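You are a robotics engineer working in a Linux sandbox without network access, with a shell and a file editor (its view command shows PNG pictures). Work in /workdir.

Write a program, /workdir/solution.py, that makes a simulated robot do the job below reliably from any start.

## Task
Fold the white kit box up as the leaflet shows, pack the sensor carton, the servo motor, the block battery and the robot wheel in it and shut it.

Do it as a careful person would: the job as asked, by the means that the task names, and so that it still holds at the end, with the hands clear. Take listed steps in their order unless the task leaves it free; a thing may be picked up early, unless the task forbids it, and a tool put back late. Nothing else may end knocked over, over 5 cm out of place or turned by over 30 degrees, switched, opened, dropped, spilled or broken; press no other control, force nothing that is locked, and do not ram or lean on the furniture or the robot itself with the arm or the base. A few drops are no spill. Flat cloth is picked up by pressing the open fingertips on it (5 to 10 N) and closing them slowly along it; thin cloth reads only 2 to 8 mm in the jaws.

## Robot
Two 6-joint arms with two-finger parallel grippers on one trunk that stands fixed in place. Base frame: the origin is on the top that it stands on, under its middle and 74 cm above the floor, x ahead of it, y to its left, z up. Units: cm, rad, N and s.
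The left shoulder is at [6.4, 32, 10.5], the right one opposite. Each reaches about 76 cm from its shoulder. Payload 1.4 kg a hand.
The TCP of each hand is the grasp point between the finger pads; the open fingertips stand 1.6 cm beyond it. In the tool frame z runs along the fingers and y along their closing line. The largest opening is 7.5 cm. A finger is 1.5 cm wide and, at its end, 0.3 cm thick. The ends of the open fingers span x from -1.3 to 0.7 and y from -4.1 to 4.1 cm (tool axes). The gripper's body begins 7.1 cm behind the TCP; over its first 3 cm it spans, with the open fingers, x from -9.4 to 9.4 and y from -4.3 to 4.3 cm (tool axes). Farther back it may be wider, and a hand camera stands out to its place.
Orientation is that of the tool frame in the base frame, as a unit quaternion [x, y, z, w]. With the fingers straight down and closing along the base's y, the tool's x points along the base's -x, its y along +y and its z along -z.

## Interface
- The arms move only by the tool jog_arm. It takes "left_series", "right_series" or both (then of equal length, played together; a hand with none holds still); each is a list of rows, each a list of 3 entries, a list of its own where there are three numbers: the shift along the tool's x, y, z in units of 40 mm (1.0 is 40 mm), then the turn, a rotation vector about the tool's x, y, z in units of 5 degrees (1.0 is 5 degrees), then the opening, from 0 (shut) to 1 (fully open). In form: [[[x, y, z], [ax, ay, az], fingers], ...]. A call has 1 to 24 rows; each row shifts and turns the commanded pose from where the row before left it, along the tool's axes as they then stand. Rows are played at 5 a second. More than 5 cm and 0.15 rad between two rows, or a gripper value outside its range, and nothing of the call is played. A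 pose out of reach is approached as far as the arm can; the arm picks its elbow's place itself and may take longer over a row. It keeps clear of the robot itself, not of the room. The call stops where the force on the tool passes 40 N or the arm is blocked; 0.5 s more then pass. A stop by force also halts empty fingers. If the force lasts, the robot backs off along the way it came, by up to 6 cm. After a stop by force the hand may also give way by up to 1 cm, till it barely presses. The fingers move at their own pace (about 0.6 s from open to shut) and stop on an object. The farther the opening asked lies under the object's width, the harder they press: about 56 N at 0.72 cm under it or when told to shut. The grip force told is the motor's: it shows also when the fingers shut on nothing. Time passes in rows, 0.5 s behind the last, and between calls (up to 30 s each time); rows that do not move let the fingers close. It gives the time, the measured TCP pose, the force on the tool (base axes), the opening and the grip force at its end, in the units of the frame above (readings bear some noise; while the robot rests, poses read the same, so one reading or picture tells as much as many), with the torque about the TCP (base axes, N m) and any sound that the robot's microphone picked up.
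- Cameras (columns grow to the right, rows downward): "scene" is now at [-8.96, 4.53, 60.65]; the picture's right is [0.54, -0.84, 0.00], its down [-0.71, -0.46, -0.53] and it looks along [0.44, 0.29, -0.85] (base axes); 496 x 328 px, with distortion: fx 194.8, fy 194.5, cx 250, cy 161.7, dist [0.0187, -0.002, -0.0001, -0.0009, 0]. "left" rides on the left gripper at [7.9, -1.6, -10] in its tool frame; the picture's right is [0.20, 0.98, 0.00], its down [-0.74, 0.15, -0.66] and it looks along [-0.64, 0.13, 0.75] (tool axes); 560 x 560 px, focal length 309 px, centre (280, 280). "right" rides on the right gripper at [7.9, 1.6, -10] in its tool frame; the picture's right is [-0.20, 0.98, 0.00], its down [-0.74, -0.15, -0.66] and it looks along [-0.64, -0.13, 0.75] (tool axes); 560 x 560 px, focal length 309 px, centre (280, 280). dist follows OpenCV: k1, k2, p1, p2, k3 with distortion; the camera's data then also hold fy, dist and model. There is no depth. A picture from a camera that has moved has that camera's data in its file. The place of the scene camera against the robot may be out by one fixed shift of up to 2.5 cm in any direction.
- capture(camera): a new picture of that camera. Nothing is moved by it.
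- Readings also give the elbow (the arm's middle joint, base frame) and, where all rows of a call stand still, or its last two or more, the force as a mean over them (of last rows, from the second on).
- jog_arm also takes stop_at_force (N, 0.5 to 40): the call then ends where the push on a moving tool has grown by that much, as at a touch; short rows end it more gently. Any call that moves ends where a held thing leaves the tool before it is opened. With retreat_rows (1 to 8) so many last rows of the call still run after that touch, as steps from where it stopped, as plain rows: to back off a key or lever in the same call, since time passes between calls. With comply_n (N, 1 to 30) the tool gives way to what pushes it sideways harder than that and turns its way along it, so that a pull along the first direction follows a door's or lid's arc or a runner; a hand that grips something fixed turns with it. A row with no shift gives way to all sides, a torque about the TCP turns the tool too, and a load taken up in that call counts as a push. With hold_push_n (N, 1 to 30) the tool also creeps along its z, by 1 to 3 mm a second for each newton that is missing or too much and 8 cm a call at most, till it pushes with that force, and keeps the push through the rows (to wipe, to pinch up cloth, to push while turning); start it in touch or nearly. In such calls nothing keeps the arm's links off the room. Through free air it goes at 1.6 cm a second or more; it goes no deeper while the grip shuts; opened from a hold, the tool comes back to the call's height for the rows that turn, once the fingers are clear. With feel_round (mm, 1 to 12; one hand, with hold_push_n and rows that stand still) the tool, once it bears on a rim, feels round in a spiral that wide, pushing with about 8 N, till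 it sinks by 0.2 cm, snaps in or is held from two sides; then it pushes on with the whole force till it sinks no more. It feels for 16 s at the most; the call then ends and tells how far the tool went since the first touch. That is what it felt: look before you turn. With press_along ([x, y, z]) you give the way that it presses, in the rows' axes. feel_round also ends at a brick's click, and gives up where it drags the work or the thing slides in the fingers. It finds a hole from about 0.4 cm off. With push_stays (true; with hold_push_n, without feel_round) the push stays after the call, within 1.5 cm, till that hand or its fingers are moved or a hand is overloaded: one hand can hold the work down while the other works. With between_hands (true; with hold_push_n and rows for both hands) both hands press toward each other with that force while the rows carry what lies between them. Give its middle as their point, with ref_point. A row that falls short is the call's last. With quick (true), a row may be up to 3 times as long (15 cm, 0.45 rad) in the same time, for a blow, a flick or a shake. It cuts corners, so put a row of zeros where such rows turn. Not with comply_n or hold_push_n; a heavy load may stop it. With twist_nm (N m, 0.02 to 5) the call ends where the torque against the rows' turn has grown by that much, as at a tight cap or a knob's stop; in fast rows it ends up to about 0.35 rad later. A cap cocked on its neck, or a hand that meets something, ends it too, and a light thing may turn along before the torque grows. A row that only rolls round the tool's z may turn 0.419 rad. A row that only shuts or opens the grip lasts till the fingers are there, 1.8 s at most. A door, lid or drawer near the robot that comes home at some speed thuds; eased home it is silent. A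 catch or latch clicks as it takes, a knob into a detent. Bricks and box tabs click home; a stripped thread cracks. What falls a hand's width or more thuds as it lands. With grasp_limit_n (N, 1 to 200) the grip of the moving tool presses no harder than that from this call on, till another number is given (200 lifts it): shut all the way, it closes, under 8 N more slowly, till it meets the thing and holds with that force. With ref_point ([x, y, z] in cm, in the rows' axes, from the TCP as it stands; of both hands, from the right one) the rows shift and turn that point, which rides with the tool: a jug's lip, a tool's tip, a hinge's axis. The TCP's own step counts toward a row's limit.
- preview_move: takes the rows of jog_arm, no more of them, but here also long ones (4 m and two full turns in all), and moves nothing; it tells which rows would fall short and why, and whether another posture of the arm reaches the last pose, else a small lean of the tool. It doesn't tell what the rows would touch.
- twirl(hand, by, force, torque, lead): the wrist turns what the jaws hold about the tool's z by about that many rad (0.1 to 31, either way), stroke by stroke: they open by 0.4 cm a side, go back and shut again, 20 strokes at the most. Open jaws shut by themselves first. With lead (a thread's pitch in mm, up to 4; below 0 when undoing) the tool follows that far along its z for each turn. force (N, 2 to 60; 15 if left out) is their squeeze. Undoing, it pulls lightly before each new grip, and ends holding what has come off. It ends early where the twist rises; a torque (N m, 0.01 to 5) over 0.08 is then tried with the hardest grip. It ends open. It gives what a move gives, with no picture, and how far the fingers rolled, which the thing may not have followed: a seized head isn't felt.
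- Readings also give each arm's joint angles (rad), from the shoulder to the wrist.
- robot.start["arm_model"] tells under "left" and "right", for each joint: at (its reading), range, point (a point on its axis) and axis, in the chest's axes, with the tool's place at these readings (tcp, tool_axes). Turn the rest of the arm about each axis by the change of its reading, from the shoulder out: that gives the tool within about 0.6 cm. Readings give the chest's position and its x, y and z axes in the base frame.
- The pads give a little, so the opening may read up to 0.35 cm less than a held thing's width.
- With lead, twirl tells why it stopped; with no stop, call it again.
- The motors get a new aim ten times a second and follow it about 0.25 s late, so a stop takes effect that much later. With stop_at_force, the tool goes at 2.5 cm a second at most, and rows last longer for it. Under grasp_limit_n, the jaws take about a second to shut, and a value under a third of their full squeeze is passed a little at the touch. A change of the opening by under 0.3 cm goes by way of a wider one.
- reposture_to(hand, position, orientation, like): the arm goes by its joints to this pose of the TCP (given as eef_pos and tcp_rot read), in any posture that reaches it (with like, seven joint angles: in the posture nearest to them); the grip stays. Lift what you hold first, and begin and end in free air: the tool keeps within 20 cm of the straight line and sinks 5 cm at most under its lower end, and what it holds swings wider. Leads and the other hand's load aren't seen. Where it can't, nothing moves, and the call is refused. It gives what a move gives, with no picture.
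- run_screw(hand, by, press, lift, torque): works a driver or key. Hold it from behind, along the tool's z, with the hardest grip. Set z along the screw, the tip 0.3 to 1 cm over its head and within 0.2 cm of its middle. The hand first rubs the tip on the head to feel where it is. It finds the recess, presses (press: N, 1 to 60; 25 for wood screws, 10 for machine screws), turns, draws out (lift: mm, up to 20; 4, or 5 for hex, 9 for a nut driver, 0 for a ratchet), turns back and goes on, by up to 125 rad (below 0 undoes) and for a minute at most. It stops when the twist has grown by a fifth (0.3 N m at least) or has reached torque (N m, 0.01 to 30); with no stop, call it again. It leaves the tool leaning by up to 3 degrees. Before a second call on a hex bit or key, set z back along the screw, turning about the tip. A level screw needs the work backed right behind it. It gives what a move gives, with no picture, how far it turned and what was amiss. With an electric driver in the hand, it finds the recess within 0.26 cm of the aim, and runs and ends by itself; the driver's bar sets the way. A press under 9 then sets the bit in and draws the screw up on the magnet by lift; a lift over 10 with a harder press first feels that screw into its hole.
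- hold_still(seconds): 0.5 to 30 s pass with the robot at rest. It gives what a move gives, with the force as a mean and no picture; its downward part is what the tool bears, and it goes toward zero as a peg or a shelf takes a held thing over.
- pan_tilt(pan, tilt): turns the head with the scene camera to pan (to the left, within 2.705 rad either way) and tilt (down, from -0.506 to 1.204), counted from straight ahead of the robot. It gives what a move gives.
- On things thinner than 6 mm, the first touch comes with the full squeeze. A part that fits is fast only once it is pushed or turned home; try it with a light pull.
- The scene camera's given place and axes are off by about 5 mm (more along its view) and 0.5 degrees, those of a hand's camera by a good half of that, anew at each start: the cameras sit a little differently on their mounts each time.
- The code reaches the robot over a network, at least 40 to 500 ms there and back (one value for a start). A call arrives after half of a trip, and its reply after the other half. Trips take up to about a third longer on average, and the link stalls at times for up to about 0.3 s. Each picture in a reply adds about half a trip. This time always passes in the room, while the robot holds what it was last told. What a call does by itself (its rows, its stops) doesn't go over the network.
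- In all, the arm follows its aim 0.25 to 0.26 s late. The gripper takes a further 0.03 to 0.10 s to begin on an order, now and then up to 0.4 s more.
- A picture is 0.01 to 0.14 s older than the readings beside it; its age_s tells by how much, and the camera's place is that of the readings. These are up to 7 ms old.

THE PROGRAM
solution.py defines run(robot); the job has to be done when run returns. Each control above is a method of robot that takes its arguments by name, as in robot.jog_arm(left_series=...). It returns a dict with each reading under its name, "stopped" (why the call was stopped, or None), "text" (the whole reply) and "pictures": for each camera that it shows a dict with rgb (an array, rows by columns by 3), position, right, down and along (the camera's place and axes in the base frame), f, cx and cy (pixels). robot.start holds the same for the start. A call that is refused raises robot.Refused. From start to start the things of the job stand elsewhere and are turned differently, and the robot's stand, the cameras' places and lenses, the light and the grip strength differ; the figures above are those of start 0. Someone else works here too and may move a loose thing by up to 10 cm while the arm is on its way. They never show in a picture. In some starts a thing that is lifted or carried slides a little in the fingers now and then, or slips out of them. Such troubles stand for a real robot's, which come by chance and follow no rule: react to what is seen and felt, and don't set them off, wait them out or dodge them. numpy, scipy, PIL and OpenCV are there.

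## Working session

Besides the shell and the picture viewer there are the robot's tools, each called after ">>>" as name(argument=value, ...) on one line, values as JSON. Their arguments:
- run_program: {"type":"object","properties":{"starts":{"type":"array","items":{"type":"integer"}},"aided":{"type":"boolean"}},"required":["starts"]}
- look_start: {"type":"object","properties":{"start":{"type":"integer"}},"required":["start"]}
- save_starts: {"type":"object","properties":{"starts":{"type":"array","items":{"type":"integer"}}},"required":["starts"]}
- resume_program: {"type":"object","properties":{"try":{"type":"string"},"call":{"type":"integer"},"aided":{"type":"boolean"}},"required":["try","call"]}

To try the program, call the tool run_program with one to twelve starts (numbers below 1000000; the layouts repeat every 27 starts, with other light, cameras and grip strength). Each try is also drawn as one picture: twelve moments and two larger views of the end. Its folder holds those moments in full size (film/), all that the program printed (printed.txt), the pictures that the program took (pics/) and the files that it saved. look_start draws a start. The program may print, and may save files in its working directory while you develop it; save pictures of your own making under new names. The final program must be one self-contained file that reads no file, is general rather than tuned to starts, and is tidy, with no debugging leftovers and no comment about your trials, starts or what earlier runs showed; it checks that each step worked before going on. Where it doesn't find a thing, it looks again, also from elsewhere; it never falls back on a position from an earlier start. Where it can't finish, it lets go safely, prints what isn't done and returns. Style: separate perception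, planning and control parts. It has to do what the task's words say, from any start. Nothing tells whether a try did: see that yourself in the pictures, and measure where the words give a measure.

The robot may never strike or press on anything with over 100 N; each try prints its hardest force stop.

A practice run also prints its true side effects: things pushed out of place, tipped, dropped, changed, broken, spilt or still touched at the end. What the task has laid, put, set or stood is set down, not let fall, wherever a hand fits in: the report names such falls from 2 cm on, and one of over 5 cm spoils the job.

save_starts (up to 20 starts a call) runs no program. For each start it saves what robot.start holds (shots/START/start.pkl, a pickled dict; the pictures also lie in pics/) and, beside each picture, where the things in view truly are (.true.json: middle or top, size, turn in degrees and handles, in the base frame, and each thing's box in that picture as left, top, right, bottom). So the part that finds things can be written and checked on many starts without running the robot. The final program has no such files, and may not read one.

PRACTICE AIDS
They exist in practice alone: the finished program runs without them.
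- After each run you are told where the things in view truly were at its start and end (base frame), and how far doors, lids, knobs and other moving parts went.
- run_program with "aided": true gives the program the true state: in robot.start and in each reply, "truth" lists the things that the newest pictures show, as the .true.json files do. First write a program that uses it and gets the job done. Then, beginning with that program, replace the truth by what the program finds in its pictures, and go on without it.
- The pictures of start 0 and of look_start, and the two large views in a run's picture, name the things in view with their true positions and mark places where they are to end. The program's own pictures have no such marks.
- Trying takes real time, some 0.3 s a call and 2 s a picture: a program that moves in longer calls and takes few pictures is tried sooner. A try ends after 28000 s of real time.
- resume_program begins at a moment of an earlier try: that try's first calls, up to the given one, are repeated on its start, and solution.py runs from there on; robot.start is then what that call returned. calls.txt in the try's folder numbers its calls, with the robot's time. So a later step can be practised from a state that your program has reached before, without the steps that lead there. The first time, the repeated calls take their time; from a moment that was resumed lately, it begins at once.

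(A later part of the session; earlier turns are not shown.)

```bash
cd /workdir; cat src/d_control.py; cat > /tmp/a.py <<'E'
exec(open('tools/lib.py').read())
for run,t0,t1 in (('050_start109',132,166),('050_start118',104,139)):
    log,S=load(run); show(log,S,range(call_at(log,t0),call_at(log,t1)))
E
python3 /tmp/a.py | cut -c1-90
```

```text
# ======================================================================================================
# Control
# ======================================================================================================

class Blocked(Exception):
    pass


class OutOfReach(Blocked):
    pass


class Arms:
    """Drives both arms to true poses, making up for the give and the friction of their joints."""

    def __init__(self, robot, estimate):
        self.robot, self.estimate, self.reading, self.clicks = robot, estimate, robot.start, 0
        self.aim, self.carrying, self.adrift = {hand: self.joints(hand) for hand in HANDS}, {}, set(HANDS)
        self.goal, self.trail = dict(self.aim), {hand: [q] for hand, q in self.aim.items()}
        self.lead = {hand: np.zeros(6) for hand in HANDS}
        self.opening = {hand: min(self.width(hand), FULL_OPENING) for hand in HANDS}

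    def read_pose(self, hand):
        return np.array(self.reading[hand + '_eef_pos']), Rotation.from_quat(self.reading[hand + '_tcp_rot']).as_matrix()

    def joints(self, hand):
        return inverse(hand, *self.read_pose(hand))[0]

    def width(self, hand):
        return float(self.reading[hand + '_gripper_width'])

    def pose(self, hand):
        return self.estimate.true_pose(hand, self.joints(hand))

    def push(self, hand, at):
        """The force that the hand exerts at a place, give or take the joints' friction."""
        J = jacobian(hand, self.joints(hand), at)[:3] / 100
        weights = 1 / (JOINT_LAG * JOINT_STIFFNESS)
        torques = (self.aim[hand] - self.joints(hand)) * JOINT_STIFFNESS
        return np.linalg.lstsq(J.T * weights[:, None], torques * weights, rcond=None)[0]

    def lag_and_give(self, hand, stop):
        """How far the hand is short of a stop, and how far the stop's force deflects it."""
        (p, R), J = self.pose(hand), jacobian(hand, self.joints(hand), stop.place)[:3]
        return stop.place - p - R @ stop.point, J @ (J.T @ stop.force / 100 / JOINT_STIFFNESS)

    def aims_for(self, hand, stops):
        aims = []
        for stop in stops:
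            q = within_limits(hand, self.estimate.joints_for(hand, stop.tcp, stop.axes))
            self.lead[hand] = np.clip(self.lead[hand] + 3 * (q - self.goal[hand]), -JOINT_LAG, JOINT_LAG)
            self.goal[hand] = q
            self.trail[hand].append(q)
            load = jacobian(hand, q, stop.place)[:3].T @ stop.force / 100
            aims.append((q + self.lead[hand] + load / JOINT_STIFFNESS, stop.opening))
        return aims

    def follow(self, paths, grip_limit=None):
        """Plays a path of stops, five a second, for one hand or for both together."""
        self.play({hand: self.aims_for(hand, stops) for hand, stops in paths.items()}, grip_limit)

    def travel(self, hand, waypoints, opening):
        """Goes through free air by way of these joint angles."""
        self.lead[hand] = np.clip(3 * (waypoints[-1] - ([self.goal[hand]] + waypoints)[-2]), -JOINT_LAG, JOINT_LAG)
        self.goal[hand], self.trail[hand] = waypoints[-1], [self.goal[hand], *waypoints]
        self.play({hand: [(q, opening) for q in waypoints[:-1] + [waypoints[-1] + self.lead[hand]]]})
        self.anchor(hand)

    def anchor(self, hand):
        """Rows go from the last commanded pose, which a stop leaves unknown; this sets it to the aim outright."""
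        if hand in self.adrift:
            p, R = forward(hand, self.aim[hand])
            with contextlib.suppress(self.robot.Refused):
                self.reading = self.robot.reposture_to(hand=hand, position=p.tolist(), orientation=Rotation.from_matrix(R).as_quat().tolist(),
                                                       like=self.reading[hand + '_joint angles'])
                self.adrift.remove(hand)
                if self.reading['stopped']:
                    self.lose_aims()

    def lose_aims(self):
        self.aim, self.adrift = {hand: self.joints(hand) for hand in HANDS}, set(HANDS)

    def retrace(self, hand):
        """Goes back along the way that the arm has come since it was last in free air."""
        trail = self.trail[hand]
        way = trail[np.linalg.norm(np.array(trail) - self.joints(hand), axis=1).argmin()::-1]
        self.travel(hand, way[:-2] + way[-2:][:1], self.opening[hand])

    def settle(self, hand, tolerance=0.12):
        """Works off what the joints' friction has left between the hand and its last stop."""
        for _ in range(3):
            error = self.goal[hand] - self.joints(hand)
            each = jacobian(hand, self.goal[hand], forward(hand, self.goal[hand])[0])[:3] * error
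            if np.linalg.norm(each.sum(1)) < tolerance:
                return
            pulling = self.aim[hand] - self.joints(hand)
            lead = np.where(pulling * error > 0, np.clip(pulling, -1.5 * JOINT_LAG, 1.5 * JOINT_LAG), 0)
            lead = np.sign(error) * np.maximum(abs(lead), JOINT_LAG)
            self.lead[hand] = np.where(np.linalg.norm(each, axis=0) > tolerance / 3, lead, self.aim[hand] - self.goal[hand])
            self.play({hand: [(self.goal[hand] + self.lead[hand], self.opening[hand])]})

    def rows_for(self, hand, aims):
        poses = [forward(hand, q) for q in [self.aim[hand]] + [q for q, _ in aims]]
        return [[((b - a) @ R / 4).tolist(), (to_rotvec(R.T @ S) / np.radians(5)).tolist(), float(np.clip(opening / FULL_OPENING, 0, 1))]
                for (a, R), (b, S), (_, opening) in zip(poses, poses[1:], aims)]

    def play(self, aims, grip_limit=None):
        count = max(map(len, aims.values()))
        last, fine = dict(self.aim), {hand: [] for hand in aims}
        for i in range(count):
            step = {hand: path[min(i, len(path) - 1)] for hand, path in aims.items()}
            step = {hand: (within_limits(hand, q), opening) for hand, (q, opening) in step.items()}
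            n = max(rows_needed(hand, last[hand], q) for hand, (q, _) in step.items())
            for hand, (q, opening) in step.items():
                fine[hand] += [(last[hand] + (q - last[hand]) * (k + 1) / n, opening) for k in range(n)]
                last[hand] = q
        for i in range(0, max(map(len, fine.values())), 24):
            part = {hand: path[i:i + 24] for hand, path in fine.items()}
            options = {hand + '_series': self.rows_for(hand, path) for hand, path in part.items()}
            if grip_limit is not None:
                options['grasp_limit_n'] = grip_limit
            try:
                self.reading = self.robot.jog_arm(**options)
            except self.robot.Refused as refusal:
                self.goal.update({hand: self.joints(hand) for hand in part})
                raise Blocked(str(refusal)) from refusal
            self.clicks += str(self.reading.get('heard')).count('click')
            stopped, short = self.reading['stopped'], re.search(r'out of reach.*?row (\d+).*?short by ([\d.]+) cm and ([\d.]+) rad', self.reading['text'])
            for hand, path in part.items():
                self.aim[hand], self.opening[hand] = self.got_to(hand, path, *map(float, short.groups())) if short else path[-1]
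            held = {hand: [(self.aim[hand], self.opening[hand])] for hand in HANDS}
            if stopped:
                self.lose_aims()
            slipped = re.search(r'row (\d+).*left the tool', stopped or '')
            if slipped and not self.carrying:
                return self.play({**held, **{hand: path[i + int(slipped[1]) - 1:] for hand, path in fine.items()}})
            if slipped:
                self.carrying.clear()
            if stopped or short:
                for hand in HANDS if stopped else part:
                    self.goal[hand] = self.joints(hand)
                    self.adrift.add(hand)
                    self.anchor(hand)
                raise Blocked(stopped) if stopped else OutOfReach('the arm does not reach there')

    def got_to(self, hand, path, row, distance, angle):
        """The aim and the opening that are left when a call ends at a row that falls short by so much."""
        before, (q, opening) = ([self.aim[hand]] + [q for q, _ in path])[int(row) - 1], path[int(row) - 1]
        (a, R), (b, S) = forward(hand, before), forward(hand, q)
        missing = (distance + 15 * angle) / (np.linalg.norm(b - a) + 15 * np.linalg.norm(to_rotvec(R.T @ S)) + 1e-6)
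        return q + min(missing, 1) * (before - q), opening

    def wait(self, seconds):
        self.reading = self.robot.hold_still(seconds=seconds)
        self.clicks += str(self.reading.get('heard')).count('click')


def rows_needed(hand, a, b):
    for n in itertools.count(1):
        p, R = forward(hand, np.linspace(a, b, n + 1))
        cosines = (np.einsum('nij,nij->n', R[1:], R[:-1]) - 1) / 2
        if np.linalg.norm(np.diff(p, axis=0), axis=1).max() < 4.5 and cosines.min() > np.cos(0.145):
            return n
83 jog t132.3  r n1 tip[ -0.58 -14.37   0.54] F[0. 0. 0.] w0.00 g41  
84 jog t133.6  r n3 tip[ -0.61 -12.53   0.49] F[ 5. -2.  2.] w0.00 g41  
85 jog t134.6  r n2 tip[ -0.53 -12.01   1.24] F[ 2. -8. -0.] w0.00 g41  
86 jog t135.6  r n2 tip[ -0.54 -11.5    2.14] F[-5. -8. -0.] w0.00 g42  
87 jog t136.6  r n2 tip[ -0.51 -11.21   2.58] F[-1. -9.  0.] w0.00 g42  
88 jog t137.6  r n2 tip[ -0.46 -10.81   2.92] F[ -1. -10.   3.] w0.00 g42  
89 jog t138.7  r n2 tip[ 0.04 -6.41  3.73] F[ 3. -4.  1.] w0.00 g41  
90 jog t139.9  r n3 tip[ 0.06 -5.49  3.01] F[-3. -5.  4.] w0.00 g42  
91 jog t140.7  r n1 tip[ 0.07 -5.28  2.78] F[-11.  -6.   7.] w0.00 g42  
92 jog t141.5  r n1 tip[ 0.08 -5.09  2.62] F[-8. -7.  9.] w0.00 g41  
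93 jog t142.3  r n1 tip[ 0.06 -4.95  2.52] F[-7. -7. 10.] w0.00 g42  
94 jog t143.1  r n1 tip[ 0.04 -4.86  2.45] F[-4. -6. 12.] w0.00 g41  
95 jog t144.0  r n1 tip[ 0.03 -4.74  2.31] F[-6. -8. 11.] w0.00 g41  
96 jog t144.8  r n1 tip[ 0.02 -4.63  2.23] F[-7. -9. 11.] w0.00 g42  
97 jog t145.6  r n1 tip[ 0.01 -4.49  2.02] F[-4. -7. 12.] w0.00 g41  
98 jog t146.4  r n1 tip[ 0.03 -4.37  1.73] F[-2. -9. 12.] w0.00 g41  
99 jog t147.2  r n1 tip[ 0.03 -4.37  1.69] F[-3. -9. 12.] w0.00 g41  
100 jog t148.0  r n1 tip[ 0.04 -4.36  1.69] F[-3. -9. 13.] w0.00 g42  
101 jog t148.9  r n1 tip[ 0.03 -4.38  1.68] F[-5. -8. 12.] w0.00 g41  
102 jog t149.7  r n1 tip[ 0.05 -4.39  1.69] F[-1. -8. 12.] w0.00 g41  
103 jog t150.5  r n1 tip[ 0.05 -4.39  1.68] F[-5. -8. 12.] w0.00 g41  
104 jog t151.3  r n1 tip[ 0.06 -4.41  1.7 ] F[-1. -8. 12.] w0.00 g41  
105 jog t152.1  r n1 tip[ 0.04 -4.42  1.66] F[-7. -8. 11.] w0.00 g41  
106 jog t152.9  r n1 tip[ 0.05 -4.42  1.68] F[-2. -8. 12.] w0.00 g41  
107 jog t153.8  r n1 tip[ 0.05 -4.42  1.69] F[-3. -8. 12.] w0.00 g41  
108 jog t154.6  r n1 tip[ 0.05 -4.44  1.69] F[-2. -8. 11.] w0.00 g41  
109 jog t155.4  r n1 tip[ 0.05 -4.44  1.7 ] F[-4. -8. 11.] w0.00 g42  
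110 jog t156.2  r n1 tip[ 0.04 -4.44  1.71] F[-7. -8.  9.] w0.00 g42  
111 jog t157.0  r n1 tip[ 0.05 -4.45  1.69] F[-8. -8. 10.] w0.00 g42  
112 jog t157.8  r n1 tip[ 0.06 -4.42  1.74] F[-1. -7. 12.] w0.00 g41  
113 hol t163.4  l n0 tip[0.09 5.14 0.17] F[ 2.  1. 22.] w0.00 g44 r n0 tip[ 0.07 -4.42  1.
114 jog t165.9  r n9 tip[ -0.25 -10.57   6.41] F[-0.  0. -2.] w0.00 g42  
63 jog t104.5  l n1 tip[ 1.25 14.37  0.26] F[ 0. -0.  1.] w0.01 g38  
64 jog t105.8  l n3 tip[ 1.33 12.78  0.04] F[3. 7. 0.] w0.01 g38  
65 jog t106.8  l n2 tip[ 1.56 12.46  0.66] F[ 1. 13. -0.] w0.01 g38  
66 jog t107.8  l n2 tip[ 1.53 12.36  0.9 ] F[ 3. 13.  1.] w0.01 g38  
67 jog t108.9  l n2 tip[ 1.52 12.16  1.29] F[ 5. 15.  1.] w0.01 g38  
68 jog t109.9  l n2 tip[ 1.52 11.77  1.87] F[ 6. 16.  4.] w0.01 g38  
69 jog t110.9  l n2 tip[0.93 9.06 3.28] F[ 3.  5. -1.] w0.01 g38  
70 jog t112.2  l n3 tip[-0.72  6.52  3.57] F[ 3.  7. -0.] w0.01 g38  
71 jog t113.4  l n3 tip[-0.78  5.74  2.93] F[ 4. 10.  4.] w0.01 g38  
72 jog t114.2  l n1 tip[-0.77  5.58  2.77] F[3. 9. 4.] w0.01 g38  
73 jog t115.0  l n1 tip[-0.75  5.38  2.55] F[ 5. 11.  6.] w0.01 g38  
74 jog t115.9  l n1 tip[-0.72  5.3   2.46] F[ 2. 12.  8.] w0.01 g38  
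75 jog t116.7  l n1 tip[-0.7   5.22  2.42] F[ 0.  7. 10.] w0.01 g38  
76 jog t117.5  l n1 tip[-0.68  5.13  2.3 ] F[1. 7. 9.] w0.01 g38  
77 jog t118.4  l n1 tip[-0.67  5.1   2.25] F[ 2. 10. 10.] w0.01 g38  
78 hol t124.0  l n0 tip[-0.7   4.98  2.06] F[1. 8. 8.] w0.01 g38 r n0 tip[-0.04 -0.12  0.2
79 jog t124.8  l n1 tip[-0.7   4.95  2.01] F[2. 8. 8.] w0.01 g38  
80 hol t130.4  l n0 tip[-0.69  4.77  1.7 ] F[1. 7. 8.] w0.01 g38 r n0 tip[-0.04 -0.12  0.2
81 jog t131.3  l n1 tip[-0.69  4.77  1.69] F[0. 8. 8.] w0.01 g38  
82 jog t132.1  l n1 tip[-0.69  4.78  1.7 ] F[-1.  6.  8.] w0.01 g38  
83 jog t132.9  l n1 tip[-0.71  4.78  1.7 ] F[-0.  6.  8.] w0.01 g38  
84 jog t133.7  l n1 tip[-0.72  4.8   1.71] F[1. 6. 6.] w0.01 g39  
85 jog t134.7  l n1 tip[-0.76  4.8   1.71] F[2. 8. 6.] w0.01 g38  
86 jog t135.5  l n1 tip[-0.77  4.82  1.72] F[0. 5. 6.] w0.01 g38  
87 jog t136.3  l n1 tip[-0.77  4.81  1.76] F[-1.  3.  7.] w0.01 g38  
88 jog t137.1  l n1 tip[-0.79  4.84  1.76] F[-1.  1.  6.] w0.01 g38  
```

```bash
cd /workdir; for s in 108 111 112 113 115 119 124 129 133; do echo -n "$s: "; grep -A40 "== Overbend ('wing" runs/050_start$s/out.txt | grep -E "^held|^left|^steer" | grep -oE "^held|^left| W[+-]=[0-9]+" | tr '\n' ' ' | sed -E 's/(W[+-]=[0-9]+ +)+(held)/ \2/g' | cut -c1-200; echo; done; grep -B3 "^held" runs/050_start112/out.txt | cut -c1-110 | tail -12;  tools/o.sh 050 121 250 800 | cut -c1-140 | head -60
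```

```text
108:   held  W+=166 left  W+=100 left   held left   held left left left 

111:   held  W+=172 left   held left   held  W-=157 left   held left left left 

112:   held  W+=165 left  W+=97 left   held left   held left left left 

113:   held  W+=164 left   held  W-=172 left   held left left left 

115:   held left   held  W+=161 left   held  W-=163 left   held left left left 

119:   held  W+=172 left  W+=103 left   held  W-=172 left   held left left left 

124:   held  W+=172 left   held  W-=172 left   held left left 

129:   held  W+=166 left  W+=101 left   held  W-=168 left  W-=101 left held left left left 

133:   held  W-=151 left   held  W+=172 left  W+=103 left held left left 

steer 16/21 0.6 [-0.4 -0.4  0.1] t1179 [-19.1   6.5   1.6] F[-0. -5. -6.] w0.00 W+=131
held    t1197 [-18.3   4.8   0.9] F[ 1. -1.  0.] w0.00 W+=165
--
ready   t1258 [2.6 l 0 28 0] hold [-21.   0.] lean 30 
steer 4/21 1.0 [-0.2  0.3 -0.2] t1263 [-18.  -10.7   1.8] F[ 1.  8. -1.] w0.00 W-=35
steer 20/21 0.4 [-0.1  0.8 -0.4] t1270 [-18.4  -5.5   0.4] F[ 0.  3. -6.] w0.00 W-=172
held    t1284 [-18.4  -5.5   0.3] F[  0.   4. -14.] w0.00 
--
ready   t1314 [2.2 r 45 18 15] hold [-13.5   0. ] lean 15 
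steer 4/10 1.0 [0. 0. 0.] t1317 [-26.6  -0.    1.8] F[ 8. -3. -2.] w0.01 FL=45
steer 8/10 0.8 [ 0.2 -0.  -0.2] t1318 [-24.8  -0.1   2.6] F[ 5. -1. -1.] w0.01 FL=78
held    t1321 [-23.1  -0.    2.5] F[ 2.  0. -0.] w0.01 FL=114
ready t254 [1.5 l S+ 1 0] 
slid t263 [-1 2.8 11.5] F[-0 -1 4.] box [22.8, 2.1] 49.0 t0 est [23.8 2.7 320 ]
== EdgeLift inner wall t263 
ready t273 [1.0 r -1 5 -1.6] 
lifted t284 [12.7 -2 1.8] F[-5 -0 -22.] w5.24 [10.5 -2 0.3] [14.8 -2 3.3] g8 WT=12 IW=37 box [23.0, 2.0] 49.0
left t289 [9.1 -0.8 10.2] F[-0 -1 2.] WT=1 IW=13 box [22.9, 2.0] 49.0
== EdgeLift inner wall t289 
ready t296 [1.2 r -1 0 -1.6] 
lifted t307 [12.8 -1.7 1.4] F[-4 -0 -24.] w4.99 [10.6 -1.8 0.2] [15 -1.6 2.6] g0 box [23.1, 1.9] 49.0
left t311 [16.4 -2 12.1] F[-0 0 0.] box [23.0, 2.0] 49.0
== EarFold ('front ear', 1) t311 
ready t324 [2.1 l 0 [-10 15.]] hold [-9 0.] lean 30 
bent t329 [1.9 7.3 0.9] F[0 2 1.] S+=70 fe+=172
left t336 [2.6 13.9 8.8] F[-0 2 1.] fe+=89
== EarFold ('front ear', -1) t336 
ready t358 [2.3 r -15 [5 0.]] hold [-4 0.] lean 42 box [23.1, 1.9] 49.0
bent t363 [2.6 -7.5 0.8] F[-1 -1 -2.] S-=77 fe-=172
left t369 [-0.2 -6.1 12.3] F[-0 -0 1.] fe-=89
== move ('back ear', 1) t369 
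goal [24 0 190.01] 4.3 0 t369 
ready t382 [1.5 l S+ 1 0] box [23.1, 1.8] 49.0
slid t399 [5.1 -2.6 13.7] F[0 -0 2.] S+=79 box [23.2, -1.0] -81.0 t0 est [24.3 -0.3 190.7]
== EarFold ('back ear', 1) t399 
ready t412 [2.1 r -15 [5 15.]] hold [9 -4.] lean 15 
bent t417 [-2.3 7.4 0.8] F[1 1 -1.] S+=67 be+=172
left t422 [-8 9.3 12.5] F[0 0 1.] be+=89
== EarFold ('back ear', -1) t422 
ready t442 [2.4 l -15 [5 0.]] hold [9 4.] lean 15 
bent t447 [-2.1 -7.4 1.1] F[-0 -1 0.] be-=172
left t453 [-0.7 -4.5 11.6] F[-0 0 1.] be-=90
== Square ('side', 1) t453 
ready t470 [1.5 l S+ 1 0] 
left t484 [4.8 5.3 16.7] F[-0 -0 2.] S+=80
== Square ('side', -1) t484 
ready t491 [1.5 l S- 1 0] 
left t503 [1.9 -10.1 13.2] F[0 0 3.] S-=86
== move front wall t503 
goal None 0.0 59 t503 
== move front wall t503 
goal [20 -16 110.01] 1.4 43 t503 
ready t526 [1.1 l S- -1 15] 
slid t537 [1.4 6.2 14.3] F[1 -0 2.] box [19.0, -16.2] -161.0 t0 est [20.5 -15.7 110.7]
== FrontRoll front wall t537 
ready t558 [0.4 l -1 -2 28 -15] hold [-4 0.] lean 42 box [19.0, -16.1] -161.0
bent t567 [5.3 -1.6 4.4] F[-1 1 -12.] w2.52 FW=90 WT=8 IW=106 S+=81 fe+=90 box [19.0, -16.2] -161.0
shut t569 [5.7 -1.6 4.4] F[-0 1 -9.] w1.74 IW=117 S+=83
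left t579 [8.1 -7.5 15.8] F[-0 0 0.] FW=50 WT=5 IW=61 S+=80 fe+=88 box [19.0, -16.1] -161.0
== move front wall t579 
goal None 0.0 59 t579 
== move front wall t579 
goal [20 8 250.02] 1.6 40 t579 
ready t611 [0.3 r S- -1 0] box [19.0, -16.1] -161.0
slid t628 [0.6 -5.5 15 ] F[0 0 1.] box [19.1, 7.1] -22.0 t0 est [20.1 7.7 249.5]
== FrontRoll front wall t628 
ready t649 [0.7 r 1 2 40 0] hold [-4 0.] lean 42 box [19.1, 7.1] -22.0
bent t656 [2.6 2.9 2.7] F[-1 -1 -3.] w2.25 FW=37
shut t658 [6.3 2.3 2.3] F[0 -1 -2.] fe+=75
left t664 [5.4 -6 12.6] F[1 -1 0.] FW=34 IW=57 S+=74 fe+=69 box [19.0, 7.1] -22.0
== Square ('side', 1) t664 
ready t678 [1.5 l S+ 1 0] box [19.0, 7.1] -22.0
```

```bash
cd /workdir; for d in runs/050_* runs/046_*; do echo "-- ${d#runs/}"; grep -A12 "== FrontRoll" $d/out.txt | grep -E "^ready|^bent|^shut" | head -3 | sed -E 's/ +/ /g; s/\. / /g; s/ t0$//; s/\[ /[/g;s/ S[+-]=[0-9]+//g; s/ [fb]e[+-]=[0-9]+//g; s/ t[0-9]+//; s/box.*//' | tr '\n' ' '| cut -c1-230; echo; done 2>/dev/null | grep -v '^$' | paste - - | cut -c1-250
```

```text
-- 050_start108	ready [0.4 r 1 0 28 0] hold [-4 0.] lean 42  bent [5.7 -0 2.2] F[0 -0 -4.] w2.21 FW=90 WT=33 IW=120 shut [6.3 -0 2.2] F[0 -0 -1.] w0.83 WT=55 IW=123 
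-- 050_start109	ready [0.2 r 1 2 28 0] hold [-4 0.] lean 30  bent [5.5 1.7 4.8] F[-2 -0 -15.] w2.24 FW=91 WT=17 IW=85 shut [6.2 1.7 4.7] F[-1 -0 -11.] w1.03 WT=3 IW=124 
-- 050_start111	ready [0.6 l -1 0 28 0] hold [-4 0.] lean 42  bent [5.5 0.1 2.9] F[1 0 -6.] w2.52 IW=114 FW=89 WT=24  shut [6.1 0 2.8] F[0 0 -3.] w1.00 IW=125 WT=47 
-- 050_start112	ready [1.3 l -1 0 28 0] hold [-4 0.] lean 30  bent [5.6 0.3 4.7] F[-1 1 -9.] w2.25 FW=91 WT=19 IW=85 shut [6.2 0.3 4.7] F[-1 1 -6.] w1.03 WT=2 IW=124  
-- 050_start113	ready [0.7 l 1 0 28 0] hold [-4 0.] lean 30  bent [4.8 -0.1 5 ] F[-1 -2 -12.] w2.35 FW=96 WT=18 IW=67  shut [5.1 -0.3 5.4] F[-0 -2 -10.] w0.00 IW=59 
-- 050_start115	ready [0.9 r 1 0 28 0] hold [-4 0.] lean 42  bent [5.5 -0.2 2.8] F[-0 -0 -7.] w2.42 FW=89 WT=30 IW=114  shut [6.2 -0.2 2.7] F[-0 -0 -3.] w0.82 FW=91 WT=54 IW=124 
-- 050_start118	-- 050_start119
ready [1.5 r 1 0 20 0] hold [-4 0.] lean 42  bent [5.3 0 2.8] F[0 -0 -6.] w2.92 FW=90 WT=21 IW=115  shut [6.3 -0 2.7] F[-0 -0 -3.] w0.86 WT=52 IW=125 	-- 050_start121
ready [0.4 l -1 -2 28 -15] hold [-4 0.] lean 42  bent [5.3 -1.6 4.4] F[-1 1 -12.] w2.52 FW=90 WT=8 IW=106  shut [5.7 -1.6 4.4] F[-0 1 -9.] w1.74 IW=117 	-- 050_start124
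ready [1.0 l -1 0 28 0] hold [-4 0.] lean 42  bent [5.7 0.1 3.8] F[-1 1 -10.] w2.30 FW=89 WT=18 IW=108  shut [6 0.1 3.8] F[-0 1 -7.] w1.57 WT=23 IW=119 	-- 050_start129
ready [0.7 l -1 0 28 0] hold [-4 0.] lean 42  bent [5.5 0.1 3.1] F[-0 0 -8.] w2.50 FW=89 WT=26 IW=110  shut [6.2 0.1 3 ] F[-0 0 -4.] w1.04 WT=45 IW=125 	-- 050_start133
ready [1.1 l S+ 1 15]  ready [0.3 r -1 -2 20 -15] hold [2 5.] lean 15  bent [5.7 -1.4 2.6] F[1 0 -7.] w2.21 IW=129 FW=90 WT=20 	-- 046_start103
ready [0.4 l -1 2 28 15] hold [-4 0.] lean 42  bent [5.5 2.2 2.7] F[0 -1 -5.] w2.35 FW=90 WT=29 IW=117 shut [6.2 2.1 2.7] F[-0 -1 -2.] w0.87 WT=52 IW=124 	-- 046_start105
-- 046_start106	ready [1.4 r 1 0 28 0] hold [-4 0.] lean 30  bent [5.4 -0.5 3.9] F[-0 0 -15.] w2.50 IW=106 FW=89 WT=16 shut [5.9 -0.5 3.8] F[0 0 -11.] w1.54 IW=119 WT=23 
-- 046_start107	ready [1.0 l -1 0 28 15] hold [-4 0.] lean 30  bent [5.2 -0.1 5 ] F[-0 -4 -16.] w2.19 FW=92 WT=48 IW=44 shut [5.6 -0.3 5.3] F[0 -4 -13.] w0.00 FW=90 WT=53 IW=29 
-- 046_start81	ready [1.4 r 1 0 28 0] hold [-4 0.] lean 30  ready [1.5 l S+ 1 0]  ready [1.6 l -1 0 40 0] hold [-4 0.] lean 30  
-- 046_start84	ready [0.6 l -1 0 28 15] hold [-4 0.] lean 42  bent [5.7 0.2 1.6] F[1 0 -2.] w2.17 IW=63 FW=89 WT=96  shut [6.3 0.2 1.8] F[1 0 1.] w0.89 IW=109 WT=72 
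-- 046_start86	ready [0.9 l -1 0 28 15] hold [-4 0.] lean 42  bent [5.6 -0 3.9] F[-0 -1 -8.] w2.24 FW=90 WT=14 IW=115 shut [6 -0.1 3.9] F[-0 -1 -5.] w1.54 WT=22 IW=121 
-- 046_start88	ready [1.0 r 1 0 28 0] hold [-4 0.] lean 42  bent [5.3 0.2 2.8] F[0 -1 -8.] w2.77 FW=89 WT=25 IW=112 shut [6.1 0.2 2.8] F[-0 -1 -5.] w0.89 WT=51 IW=124 
-- 046_start95	ready [0.9 r 1 0 28 0] hold [-4 0.] lean 42  bent [5.8 -0.4 2.6] F[0 0 -6.] w2.23 FW=89 WT=34 IW=114 shut [6.4 -0.4 2.6] F[0 0 -2.] w0.87 FW=91 WT=55 IW=123 
-- 046_start97	ready [1.3 l -1 0 28 0] hold [-4 0.] lean 30  bent [5.8 0 1.7] F[0 -0 -2.] w2.19 FW=88 WT=82 IW=77 shut [6.3 0 1.9] F[0 -0 0.] w0.85 FW=90 WT=69 IW=111 
-- 046_start98	ready [0.8 l -1 0 28 0] hold [-4 0.] lean 42  bent [5.5 0 4.8] F[-2 1 -16.] w2.25 FW=91 WT=14 IW=88 shut [6.1 0 4.7] F[-1 1 -12.] w0.96 WT=7 IW=124 
-- 046_start99	ready [0.5 r 1 0 28 0] hold [-4 0.] lean 42  bent [5.3 -0 3.1] F[0 -0 -9.] w2.69 FW=90 WT=19 IW=113 shut [5.9 -0.1 3 ] F[1 -0 -5.] w1.72 WT=33 IW=118 
```

```bash
cd /workdir; tools/o.sh 050 133 0 2300 "^left|^lifted|^ready" | cut -c1-120 | sed -E 's/ box \[.*//' | awk '{printf "%s | ", $0} NR%3==0{print ""}' | head -70
```

```text
room [38 40 68 54.] | == EdgeLift ('side', 1) t70 | == EdgeLift ('side', 1) t90  | 
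== Overbend ('side', 1) t112  | held t158 [0.9 5.2 1.9] F[1 -9 -11.] fe+=-45 S+=151 be+=-45 | == move ('side', -1) t163  | 
goal [14 -10 30.] 3.9 6 t163  | slid t190 [-7 4.7 14.7] F[-0 -0 0.] | slid t212 [-0.1 4.2 15.5] F[-1 0 -3.] | 
== EdgeLift ('side', -1) t212  | == Overbend ('side', -1) t238  | held t287 [0.2 -6.1 2.4] F[-0 3 -3.] S-=136 fe-=-2 be-=-53 | 
== EdgeLift inner wall t295  | == EdgeLift inner wall t324  | == EdgeLift inner wall t349  | 
== EarFold ('front ear', 1) t372  | bent t402 [2.3 7.6 0.6] F[-1 2 1.] fe+=172 S+=78 | == EarFold ('front ear', -1) t407  | 
bent t437 [2.2 -6.9 1.1] F[-1 -2 -1.] S-=76 fe-=172 | == move ('back ear', 1) t445  | goal [26 -16 160.01] 1.5 42 t445  | 
slid t479 [-1 2.7 14.5] F[1 -0 3.] S+=84 be+=-55 S-=81 | == EarFold ('back ear', 1) t479  | BLOCKED the box has moved t494 | 
== move ('back ear', 1) t498  | goal [20 -20 180.01] 0.8 52 t498  | slid t526 [4.3 -5.5 14.3] F[0 0 4.] | 
== EarFold ('back ear', 1) t526  | bent t554 [-2.1 7.1 0.8] F[2 1 -1.] S+=71 be+=172 | == move ('back ear', -1) t561  | 
goal [12 -8 140.01] 2.8 40 t561  | slid t593 [1 0.8 14.2] F[0 1 1.] S+=79 S-=81 | == EarFold ('back ear', -1) t593  | 
bent t617 [-1.9 -7.2 0.8] F[0 -2 -0.] S-=68 be-=172 | == Square ('side', 1) t623  | == Square ('side', -1) t646  | 
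== move front wall t667  | goal None 0.0 59 t667  | == move front wall t667  | 
goal [14 -10 20.] 1.6 48 t667  | slid t709 [6.9 4.5 10.3] F[-0 1 1.] | slid t728 [3.7 4.1 11.5] F[0 0 2.] | 
== move front wall t728  | goal [14 -10 20.] 1.6 40 t728  | slid t756 [1.3 4 12.8] F[0 -0 -0.] | 
== FrontRoll front wall t756  |  ! right hand out of reach row 5 (row 5: the arm would meet the robot's body; short by 1.2 cm and 0.052 rad) | BLOCKED the arm does not reach there t771  | 
== move front wall t777  | goal None 0.0 59 t777  | == move front wall t777  | 
goal [14 -10 10.] 0.6 55 t777  | slid t813 [0.4 1.1 17.2] F[1 0 2.] | == FrontRoll front wall t813  | 
 ! right hand out of reach row 6 (row 6: the arm would meet the robot's body; short by 1.3 cm and 0.052 rad) | BLOCKED the arm does not reach there t828 | == FrontRoll front wall t834 | 
bent t863 [5.7 -1.4 2.6] F[1 0 -7.] w2.21 IW=129 FW=90 WT=20 S-=87 | shut t864 [6.3 -1.4 2.6] F[1 -1 -2.] w0.87 IW=125 WT=51 | top t887 [4.8 5.1 5.9] F[-2 -2 -2.] IW=122 WT=57 | 
eased t893 [6.6 -1.4 3 ] F[1 -3 3.] w0.83 IW=111 WT=69 | eased t896 [6.6 -1.4 3 ] F[1 -3 3.] w0.83 S-=88 |  ! heard click, click | 
rocked t899 [6.2 -1.5 3.2] F[1 1 -3.] w0.89 IW=94 WT=87 S-=92 | == move ('wing', 1) t909  | goal [12 -8 140.01] 3.7 9 t909  | 
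slid t939 [-3.5 -0.6 11.4] F[0 1 0.] | == EdgeLift ('wing', 1) t939  |  look r None 12 1.00 W+21~9(16) | 
== EdgeLift ('wing', -1) t970  | == Overbend ('wing', -1) t996  | held t1037 [-20.2 -5.4 1.6] F[-2 2 -2.] W-=151 | 
== move ('wing', 1) t1043  | goal [16 10 110.01] 4.1 3 t1043  | slid t1068 [-5.7 -10.9 12.7] F[0 0 0.] | 
== Overbend ('wing', 1) t1068  | held t1116 [-17.5 5.7 0.2] F[1 -2 -19.] W+=172 | == EdgeLift flap t1122  | 
== Overbend flap t1147  | held t1167 [-23.5 0.7 2.9] F[2 -0 1.] FL=96 | == LidLift back wall t1172  | 
bent t1197 [-12.9 -7.6 10.3] F[2 -0 2.] w0.25 BW=47 LID=2 W-=90 | == move back wall t1204  | goal [22 -8 290.02] 0.8 9 t1204  | 
slid t1236 [-1.2 -10.1 11.6] F[-0 0 1.] | slid t1260 [-4.6 -0.2 15.9] F[-1 -1 -1.] S+=92 be+=87 | slid t1276 [-0.3 0.5 9.9] F[-0 -1 1.] | 
== move front wall t1276  | goal [18 -6 30.] 0.7 24 t1276  |  look r False 158 0.40 IW13~5(94) WT97~5(85) be+87~5(76) LID-1~5(17) | 
slid t1316 [-12.9 -4.4 13.5] F[-0 1 -3.] S+=89 be+=76 LID=13 W+=108 W-=104 |  look r False 141 0.47 IW9~10(94) FW-0~10(89) WT5~10(85) S-95~5(91) | BLOCKED the box is not where it was t1323 | 
== EarFold ('front ear', 1) t1327 LID=10 |  look l False 73 0.45 IW16~8(94) fe+-10~5(90) FW12~5(89) WT13~7(85) S-85~5(91) | BLOCKED the box is not where it was t1339 | 
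== move front wall t1349 LID=7 | goal [22 -4 30.] 0.7 24 t1349  | slid t1380 [-2.2 8.6 12.9] F[-0 -1 -2.] BW=16 LID=10 | 
== FrontRoll front wall t1380  |  look l False 104 0.29 IW13~5(95) WT102~5(84) W-23~5(92) | BLOCKED the box is not where it was t1397 W-=92 | 
== move back wall t1408  | goal [22 -8 290.02] 1.0 4 t1408  | slid t1444 [-6 0.2 12.1] F[0 -0 2.] S-=90 LID=8 | 
slid t1467 [-2.8 -3.9 13 ] F[-0 -0 3.] | == LidSwing back wall t1467  | bent t1489 [-5.3 4.1 12.3] F[5 -1 -5.] BW=44 be-=110 LID=75 FL=45 | 
== LidSwing back wall t1504  | bent t1531 [-6.5 4.2 11.5] F[2 -0 -1.] LID=72 | == LidSwing back wall t1543  | 
bent t1557 [-6.6 4.1 11.5] F[2 -0 -1.] IW=95 LID=70 | == LidSwing back wall t1571  | bent t1586 [-6.9 4.1 11.2] F[2 0 -1.] LID=71 | 
== LidSwing back wall t1598  | bent t1611 [-6.6 4.1 11.4] F[2 -0 -1.] LID=70 | == move front wall t1624  | 
goal None 0.0 59 t1624  | == move front wall t1624  | goal [14 -10 20.] 1.5 53 t1624  | 
slid t1675 [-5.1 1.3 16.4] F[-1 0 -1.] S+=92 LID=41 | slid t1693 [3.3 2.9 12.7] F[0 0 1.] BW=24 | slid t1710 [-2.7 4 16.4] F[-0 -0 -1.] LID=58 | 
== LidSwing back wall t1710  | bent t1734 [-8.6 4 10.1] F[2 1 -2.] LID=70 | == LidSwing back wall t1748  | 
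bent t1779 [-8.1 3.9 10.5] F[2 1 -2.] LID=75 | == LidSwing back wall t1798  | bent t1812 [-7.6 3.9 10.8] F[-0 -0 0.] LID=74 | 
== LidSwing back wall t1826  | bent t1858 [-7.5 4 11 ] F[1 1 -1.] BW=41 LID=71 | == LidSwing back wall t1870  | 
bent t1903 [-7.5 3.9 10.9] F[1 1 -1.] LID=71 | == LidSwing back wall t1918  | bent t1935 [-7.4 3.9 11 ] F[2 1 -2.] LID=70 | 
Not done: fold the box up, pack the parts, shut the lid (the back wall does not stay folded). | end t1962 | 
```

```bash
cd /workdir; ls exp /tmp/*.sh; cat > /tmp/a.py <<'E'
exec(open('tools/lib.py').read())
for s in (113,111,112,108,129):
    log,S=load('050_start%d'%s); last=None; t=0
    for i,(n,k,r) in enumerate(log):
        t=r.get('time',t)
        if r.get('stopped'): print(s,i,'t%.0f'%t,'STOP',r['stopped'][:70])
        for th in r.get('truth',[]):
            if 'tray' in th['name']:
                c=np.array(th['centre'][:2])
                if last is None or np.linalg.norm(c-last[0])>0.5: print(s,i,'t%.0f'%t,c,th['yaw'],'last same at',last and last[1])
                last=(c,i)
E
python3 /tmp/a.py
```

```text
/tmp/t13.sh

exp:
all.py
c1.py
c2.py
e1.py
e2.py
e3.py
e4.py
e5.py
e6.py
f1.py
g1.py
lib.py
m1.py
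p1.py
p2.py
p3.py
p4.py
p5.py
p6.py
p7.py
probe.py
probe2.py
q1.py
q2.py
q3.py
r1.py
r2.py
r3.py
roll.py
s1.py
sc.py
scan.py
shut.py
shut2.py
sy.py
t.py
t2.py
113 0 t0 [24.9 14.8] -23.0 last same at None
113 633 t1167 STOP stopped in row 5 (left hand): the held thing left the tool; the comman
113 761 t1385 [25.2 17.5] -19.0 last same at 705
113 800 t1467 [25.7 21.1] -14.0 last same at 761
111 0 t0 [27.8 11.7] -157.0 last same at None
111 61 t98 STOP stopped in row 8 (right hand): the force on the tool passed its limit 
111 387 t688 [27.6 10.7] -156.0 last same at 334
111 515 t903 [28.   8.9] -157.0 last same at 514
111 533 t936 [28.5  8.1] -166.0 last same at 532
111 626 t1102 [32.3  8.6] -151.0 last same at 585
111 747 t1309 [31.9  9.9] -155.0 last same at 682
112 0 t0 [34.  11.9] 91.0 last same at None
112 780 t1771 [34.  12.7] 89.0 last same at 768
108 0 t0 [23.9 54. ] 54.0 last same at None
108 316 t568 STOP stopped in row 10 (right hand): the held thing left the tool; the comm
108 317 t569 STOP stopped in row 2 (right hand): the held thing left the tool; the comma
108 461 t827 STOP stopped in row 3 (left hand): the force on the tool passed its limit a
129 0 t0 [30.7 22.6] -86.0 last same at None
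129 357 t725 STOP stopped in row 1 (right hand): the force on the tool passed its limit 
129 461 t914 STOP stopped in row 2 (right hand): the arm was blocked (hand on something 
```

```bash
cd /workdir; tools/o.sh 050 111 80 110 | cut -c1-120; tools/o.sh 050 111 560 1110 "^lifted|^eased|^left" | cut -c1-110 | awk '{printf "%s | ", $0} NR%2==0{print ""}'; echo; echo 113; tools/o.sh 050 113 1280 1470 "^tuck|^lifted|^eased|^left" | cut -c1-110 | awk '{printf "%s | ", $0} NR%2==0{print ""}'; echo; echo 108;  tools/o.sh 050 108 800 835| cut -c1-120; echo 129;  tools/o.sh 050 129 700 735| cut -c1-120; tools/o.sh 050 129 890 925| cut -c1-120
```

```text
left t84 [9.2 7.1 10.6] F[1 -3 4.] box [20.2, -14.8] 72.0
== EdgeLift ('side', 1) t84 
ready t90 [1.1 r 1 0 -3.5] 
 ! call 61 jog_arm row 8 (right hand): the force on the tool passed its limit at 40 [[0.5, 0.2, 0.0], [-1.5, -0.6, 0.5]]
BLOCKED stopped in row 8 (right hand): the force on the tool passed its limit at 40 N (t t100 box [20.2, -14.8] 72.0
== EdgeLift ('side', 1) t105 box [20.1, -15.0] 72.0
ready t109 [0.8 r 1 5 0] 
ready t560 [1.5 r S- -1 0]  | slid t571 [-3.7 -4.3 13.5] F[-3 -0 6.] box [23.2, -17.8] 180.0 t0 est [21.9 -17.6 449.9] | 
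== FrontRoll front wall t571  | ready t586 [0.6 l -1 0 28 0] hold [-4 0.] lean 42 box [23.2, -17.8] 180.0 | 
bent t594 [5.5 0.1 2.9] F[1 0 -6.] w2.52 IW=114 FW=89 WT=24 fe-=90 box [23.1, -17.8] 180.0 | shut t597 [6.1 0 2.8] F[0 0 -3.] w1.00 IW=125 WT=47 S+=87 S-=87 | 
top t615 [6.7 -4.8 5.9] F[2 0 -1.] IW=122 WT=57 box [23.0, -17.8, 0.3] 179.0 t1 |  ! heard click, click | 
rocked t626 [5.9 -0.2 1.9] F[1 1 1.] w0.88 IW=100 WT=81 S+=89 S-=89 box [22.9, -18.2] -179.0 | == EdgeLift ('wing', -1) t635  | 
ready t647 [1.1 r 1 5 0]  | == EdgeLift ('wing', -1) t662  | 
ready t669 [1.4 r 1 0 -1.6]  | == EdgeLift flap t683  | 
ready t692 [0.5 r -1 -10 3.5]  | == EdgeLift flap t707  | 
ready t715 [0.7 r -1 -5 3.5]  | == move ('wing', 1) t728  | 
goal [12 -14 180.01] 4.3 1 t728  | ready t740 [1.1 r S- 1 -15]  | 
slid t753 [-4.2 9.1 10 ] F[-0 -0 -2.] box [16.3, -12.2] -85.0 t0 est [15.3 -12.5 544.8] | ready t762 [1.1 l S- -1 -15] S-=92 | 
slid t772 [-0 -4.9 12.7] F[0 -0 2.] box [16.0, -12.9] -83.0 t0 est [14.6 -13.1 546.1] | ready t782 [1.1 l S- -1 -15]  | 
slid t788 [-0.2 -6.1 14.3] F[-1 -1 3.] box [16.2, -12.9] -84.0 t0 est [15 -13.2 545.7] | == EdgeLift ('wing', 1) t788  | 
ready t798 [1.5 r -1 0 0]  | == EdgeLift ('wing', 1) t813  | 
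ready t821 [1.4 r -1 0 -1.6]  | == Overbend ('wing', 1) t835  | 
ready t851 [2.5 r 180 28 0] hold [-17.5 -4.5] lean 15  | held t875 [-18.3 5.3 0.4] F[0 -2 -8.] W+=172 box [16.2, -13.0] -84.0 | 
== Overbend ('wing', -1) t881  | ready t902 [2.5 l 0 28 0] hold [-13.5 0 ] lean 42  | 
held t922 [-18.4 -5.5 0.1] F[1 1 -6.]  | == Overbend ('wing', -1) t927  | 
ready t934 [2.4 l 0 28 0] hold [-13.5 0 ] lean 42  | held t958 [-18.4 -5.3 1.1] F[2 4 -2.] W-=157 | 
== Overbend flap t963  | ready t980 [1.9 r 0 8 15] hold [-13.5 -4.5] lean 15  | 
held t987 [-22.8 -1.1 2.5] F[2 -3 -2.] FL=114 | == move back wall t991  | 
goal [28 -14 70.01] 1.7 8 t991  | ready t1014 [1.1 r S- 1 0]  | 
slid t1027 [-7 -3.3 12.4] F[-0 0 -1.] box [29.2, -13.7] 160.0 t0 est [28 -13.7 430 ] | == LidLift back wall t1027  | 
ready t1046 [2.0 r -1 -40 -40] hold [0 5.] lean 15 box [29.3, -13.7] 160.0 | bent t1050 [-12.5 -7.5 10.3] F[2 -0 3.] w0.27 BW=52 LID=3 W-=92 | 
== LidSwing back wall t1054  | ready t1075 [0.9 r 135 -4 30 0] hold [2 0.] lean 15 LID=-1 box [29.4, -13.7] 160.0 | 
bent t1080 [-5 -4.5 12.1] F[4 -0 -4.] BW=90 LID=15 box [29.4, -13.7] 160.0 | see sensor carton [29.28 2.81] 33 0.97 t1102 LID=4 box [29.4, -13.7] 160.0 | 
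see servo motor [25.03 10.39] 204 0.96 t1102  | see block battery [32.77 14.76] 215 0.89 t1102  | 
see robot wheel [36.7 7.3] 54 0.87 t1102  | == pack sensor carton t1102  | 
see sensor carton [29.27 3 ] 32 0.96 t1108  | 
113
ready t1283 [1.5 r S+ -1 0]  | slid t1295 [-4.7 -0.7 18 ] F[1 0 3.] box [25.7, -10.5] -22.0 t0 est [26.3 -10 248.8] | 
== LidShut lid t1295  | CALL 721 | 
holds t1306 [6.3 7 4.8] F[-5 -1 -23.]  | ready t1313 [1.5 l 0 0.0 30 0] hold [6.36 6.8 ] lean 35  | 
bent t1326 [-1.1 -0.2 7.2] F[1 0 -5.] BW=90 LID=66 | backing t1338 [-3.7 -0.3 6.7] F[2 0 -9.] w6.28 LID=86 be-=93 FL=30 box [27.0, -7.0] -22.0 | 
 look r None 21 0.11 WT84~0(78) IW95~0(100) LID74~5(86) be-89~1(93) FL47~1(30) | at flap t1344 [8.6 0 5.7] F[-0 1 1.]  | 
pressed t1372 [-1.6 -0.1 6.1] F[2 1 -17.] w6.30 FL=17 | == LidShut lid t1380  | 
CALL 760 | holds t1392 [6.3 6.9 4.8] F[-5 -1 -23.] be+=88 | 
ready t1397 [1.8 l 0 0.0 42 0] hold [6.36 6.8 ] lean 35 BW=56 | bent t1407 [-1.3 -0.1 8 ] F[3 0 -7.] BW=75 LID=77 S+=92 be+=118 W+=147 W-=148 box [29.7, -2.0] -18.0 | 
backing t1417 [-3.2 0.1 7 ] F[1 0 -10.] w6.26 BW=70 LID=99 be+=102 W+=172 be-=101 W-=172 box [30.6, -0.1] -16. |  look r None 20 0.15 WT84~0(78) IW95~0(101) BW88~5(70) LID77~5(99) be+88~1(103) W+98~3(172) be-89~1(102) W-101 | 
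at flap t1425 [9 -0 5.8] F[0 0 1.] be+=104 be-=103 | pressed t1453 [-1.5 0.1 6.3] F[2 1 -19.] w6.25  | 
== LidShut lid t1462  | CALL 798 | 
Not done: shut the lid (enough). | end t1467 be+=89 est [31.9 2.3 256.9] | 

108
lifted t806 [-19 -7.8 1.2] F[-0 5 -19.] w5.42 [-19 -10.2 2.4] [-19 -5.4 0 ] g7 W-=47
left t810 [-18.6 -9.7 9.5] F[0 0 1.] W-=19 box [14.9, -13.9] -41.0
== Overbend ('wing', -1) t810 
ready t826 [2.4 l 180 28 15] hold [-13.5 0 ] lean 30 
 ! call 461 jog_arm row 3 (left hand): the force on the tool passed its limit at 40 [[0.0, -0.1, 1.1], [0.6, 0.1, 0.5]]
BLOCKED stopped in row 3 (left hand): the force on the tool passed its limit at 40 N (th t829 
129
lifted t706 [-17.3 7.7 1.2] F[1 -4 -20.] w4.86 [-17.3 9.8 2.3] [-17.3 5.5 0 ] g0 W+=11 box [31.5, -8.6] 179.0
left t711 [-16.4 7.2 9.6] F[-0 -0 -0.] box [31.6, -8.5] 180.0
== EdgeLift ('wing', 1) t711 
ready t718 [1.0 r 1 0 -1.6] 
 ! call 357 jog_arm row 1 (right hand): the force on the tool passed its limit at 40 [[0.3, 0.3, -0.7], [-0.8, -1.0, 1.4
BLOCKED stopped in row 1 (right hand): the force on the tool passed its limit at 40 N (t t728 box [31.3, -8.5] 179.0
== EdgeLift flap t733 
ready t906 [1.7 r 45 18 -30] hold [-21 0.] lean 15 
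 ! call 461 jog_arm row 2 (right hand): the arm was blocked (hand on something outsi [[0.3, -0.9, 0.7], [-2.5, -1.7, 2.2
BLOCKED stopped in row 2 (right hand): the arm was blocked (hand on something outside); t916 
== Overbend ('wing', -1) t925 
```

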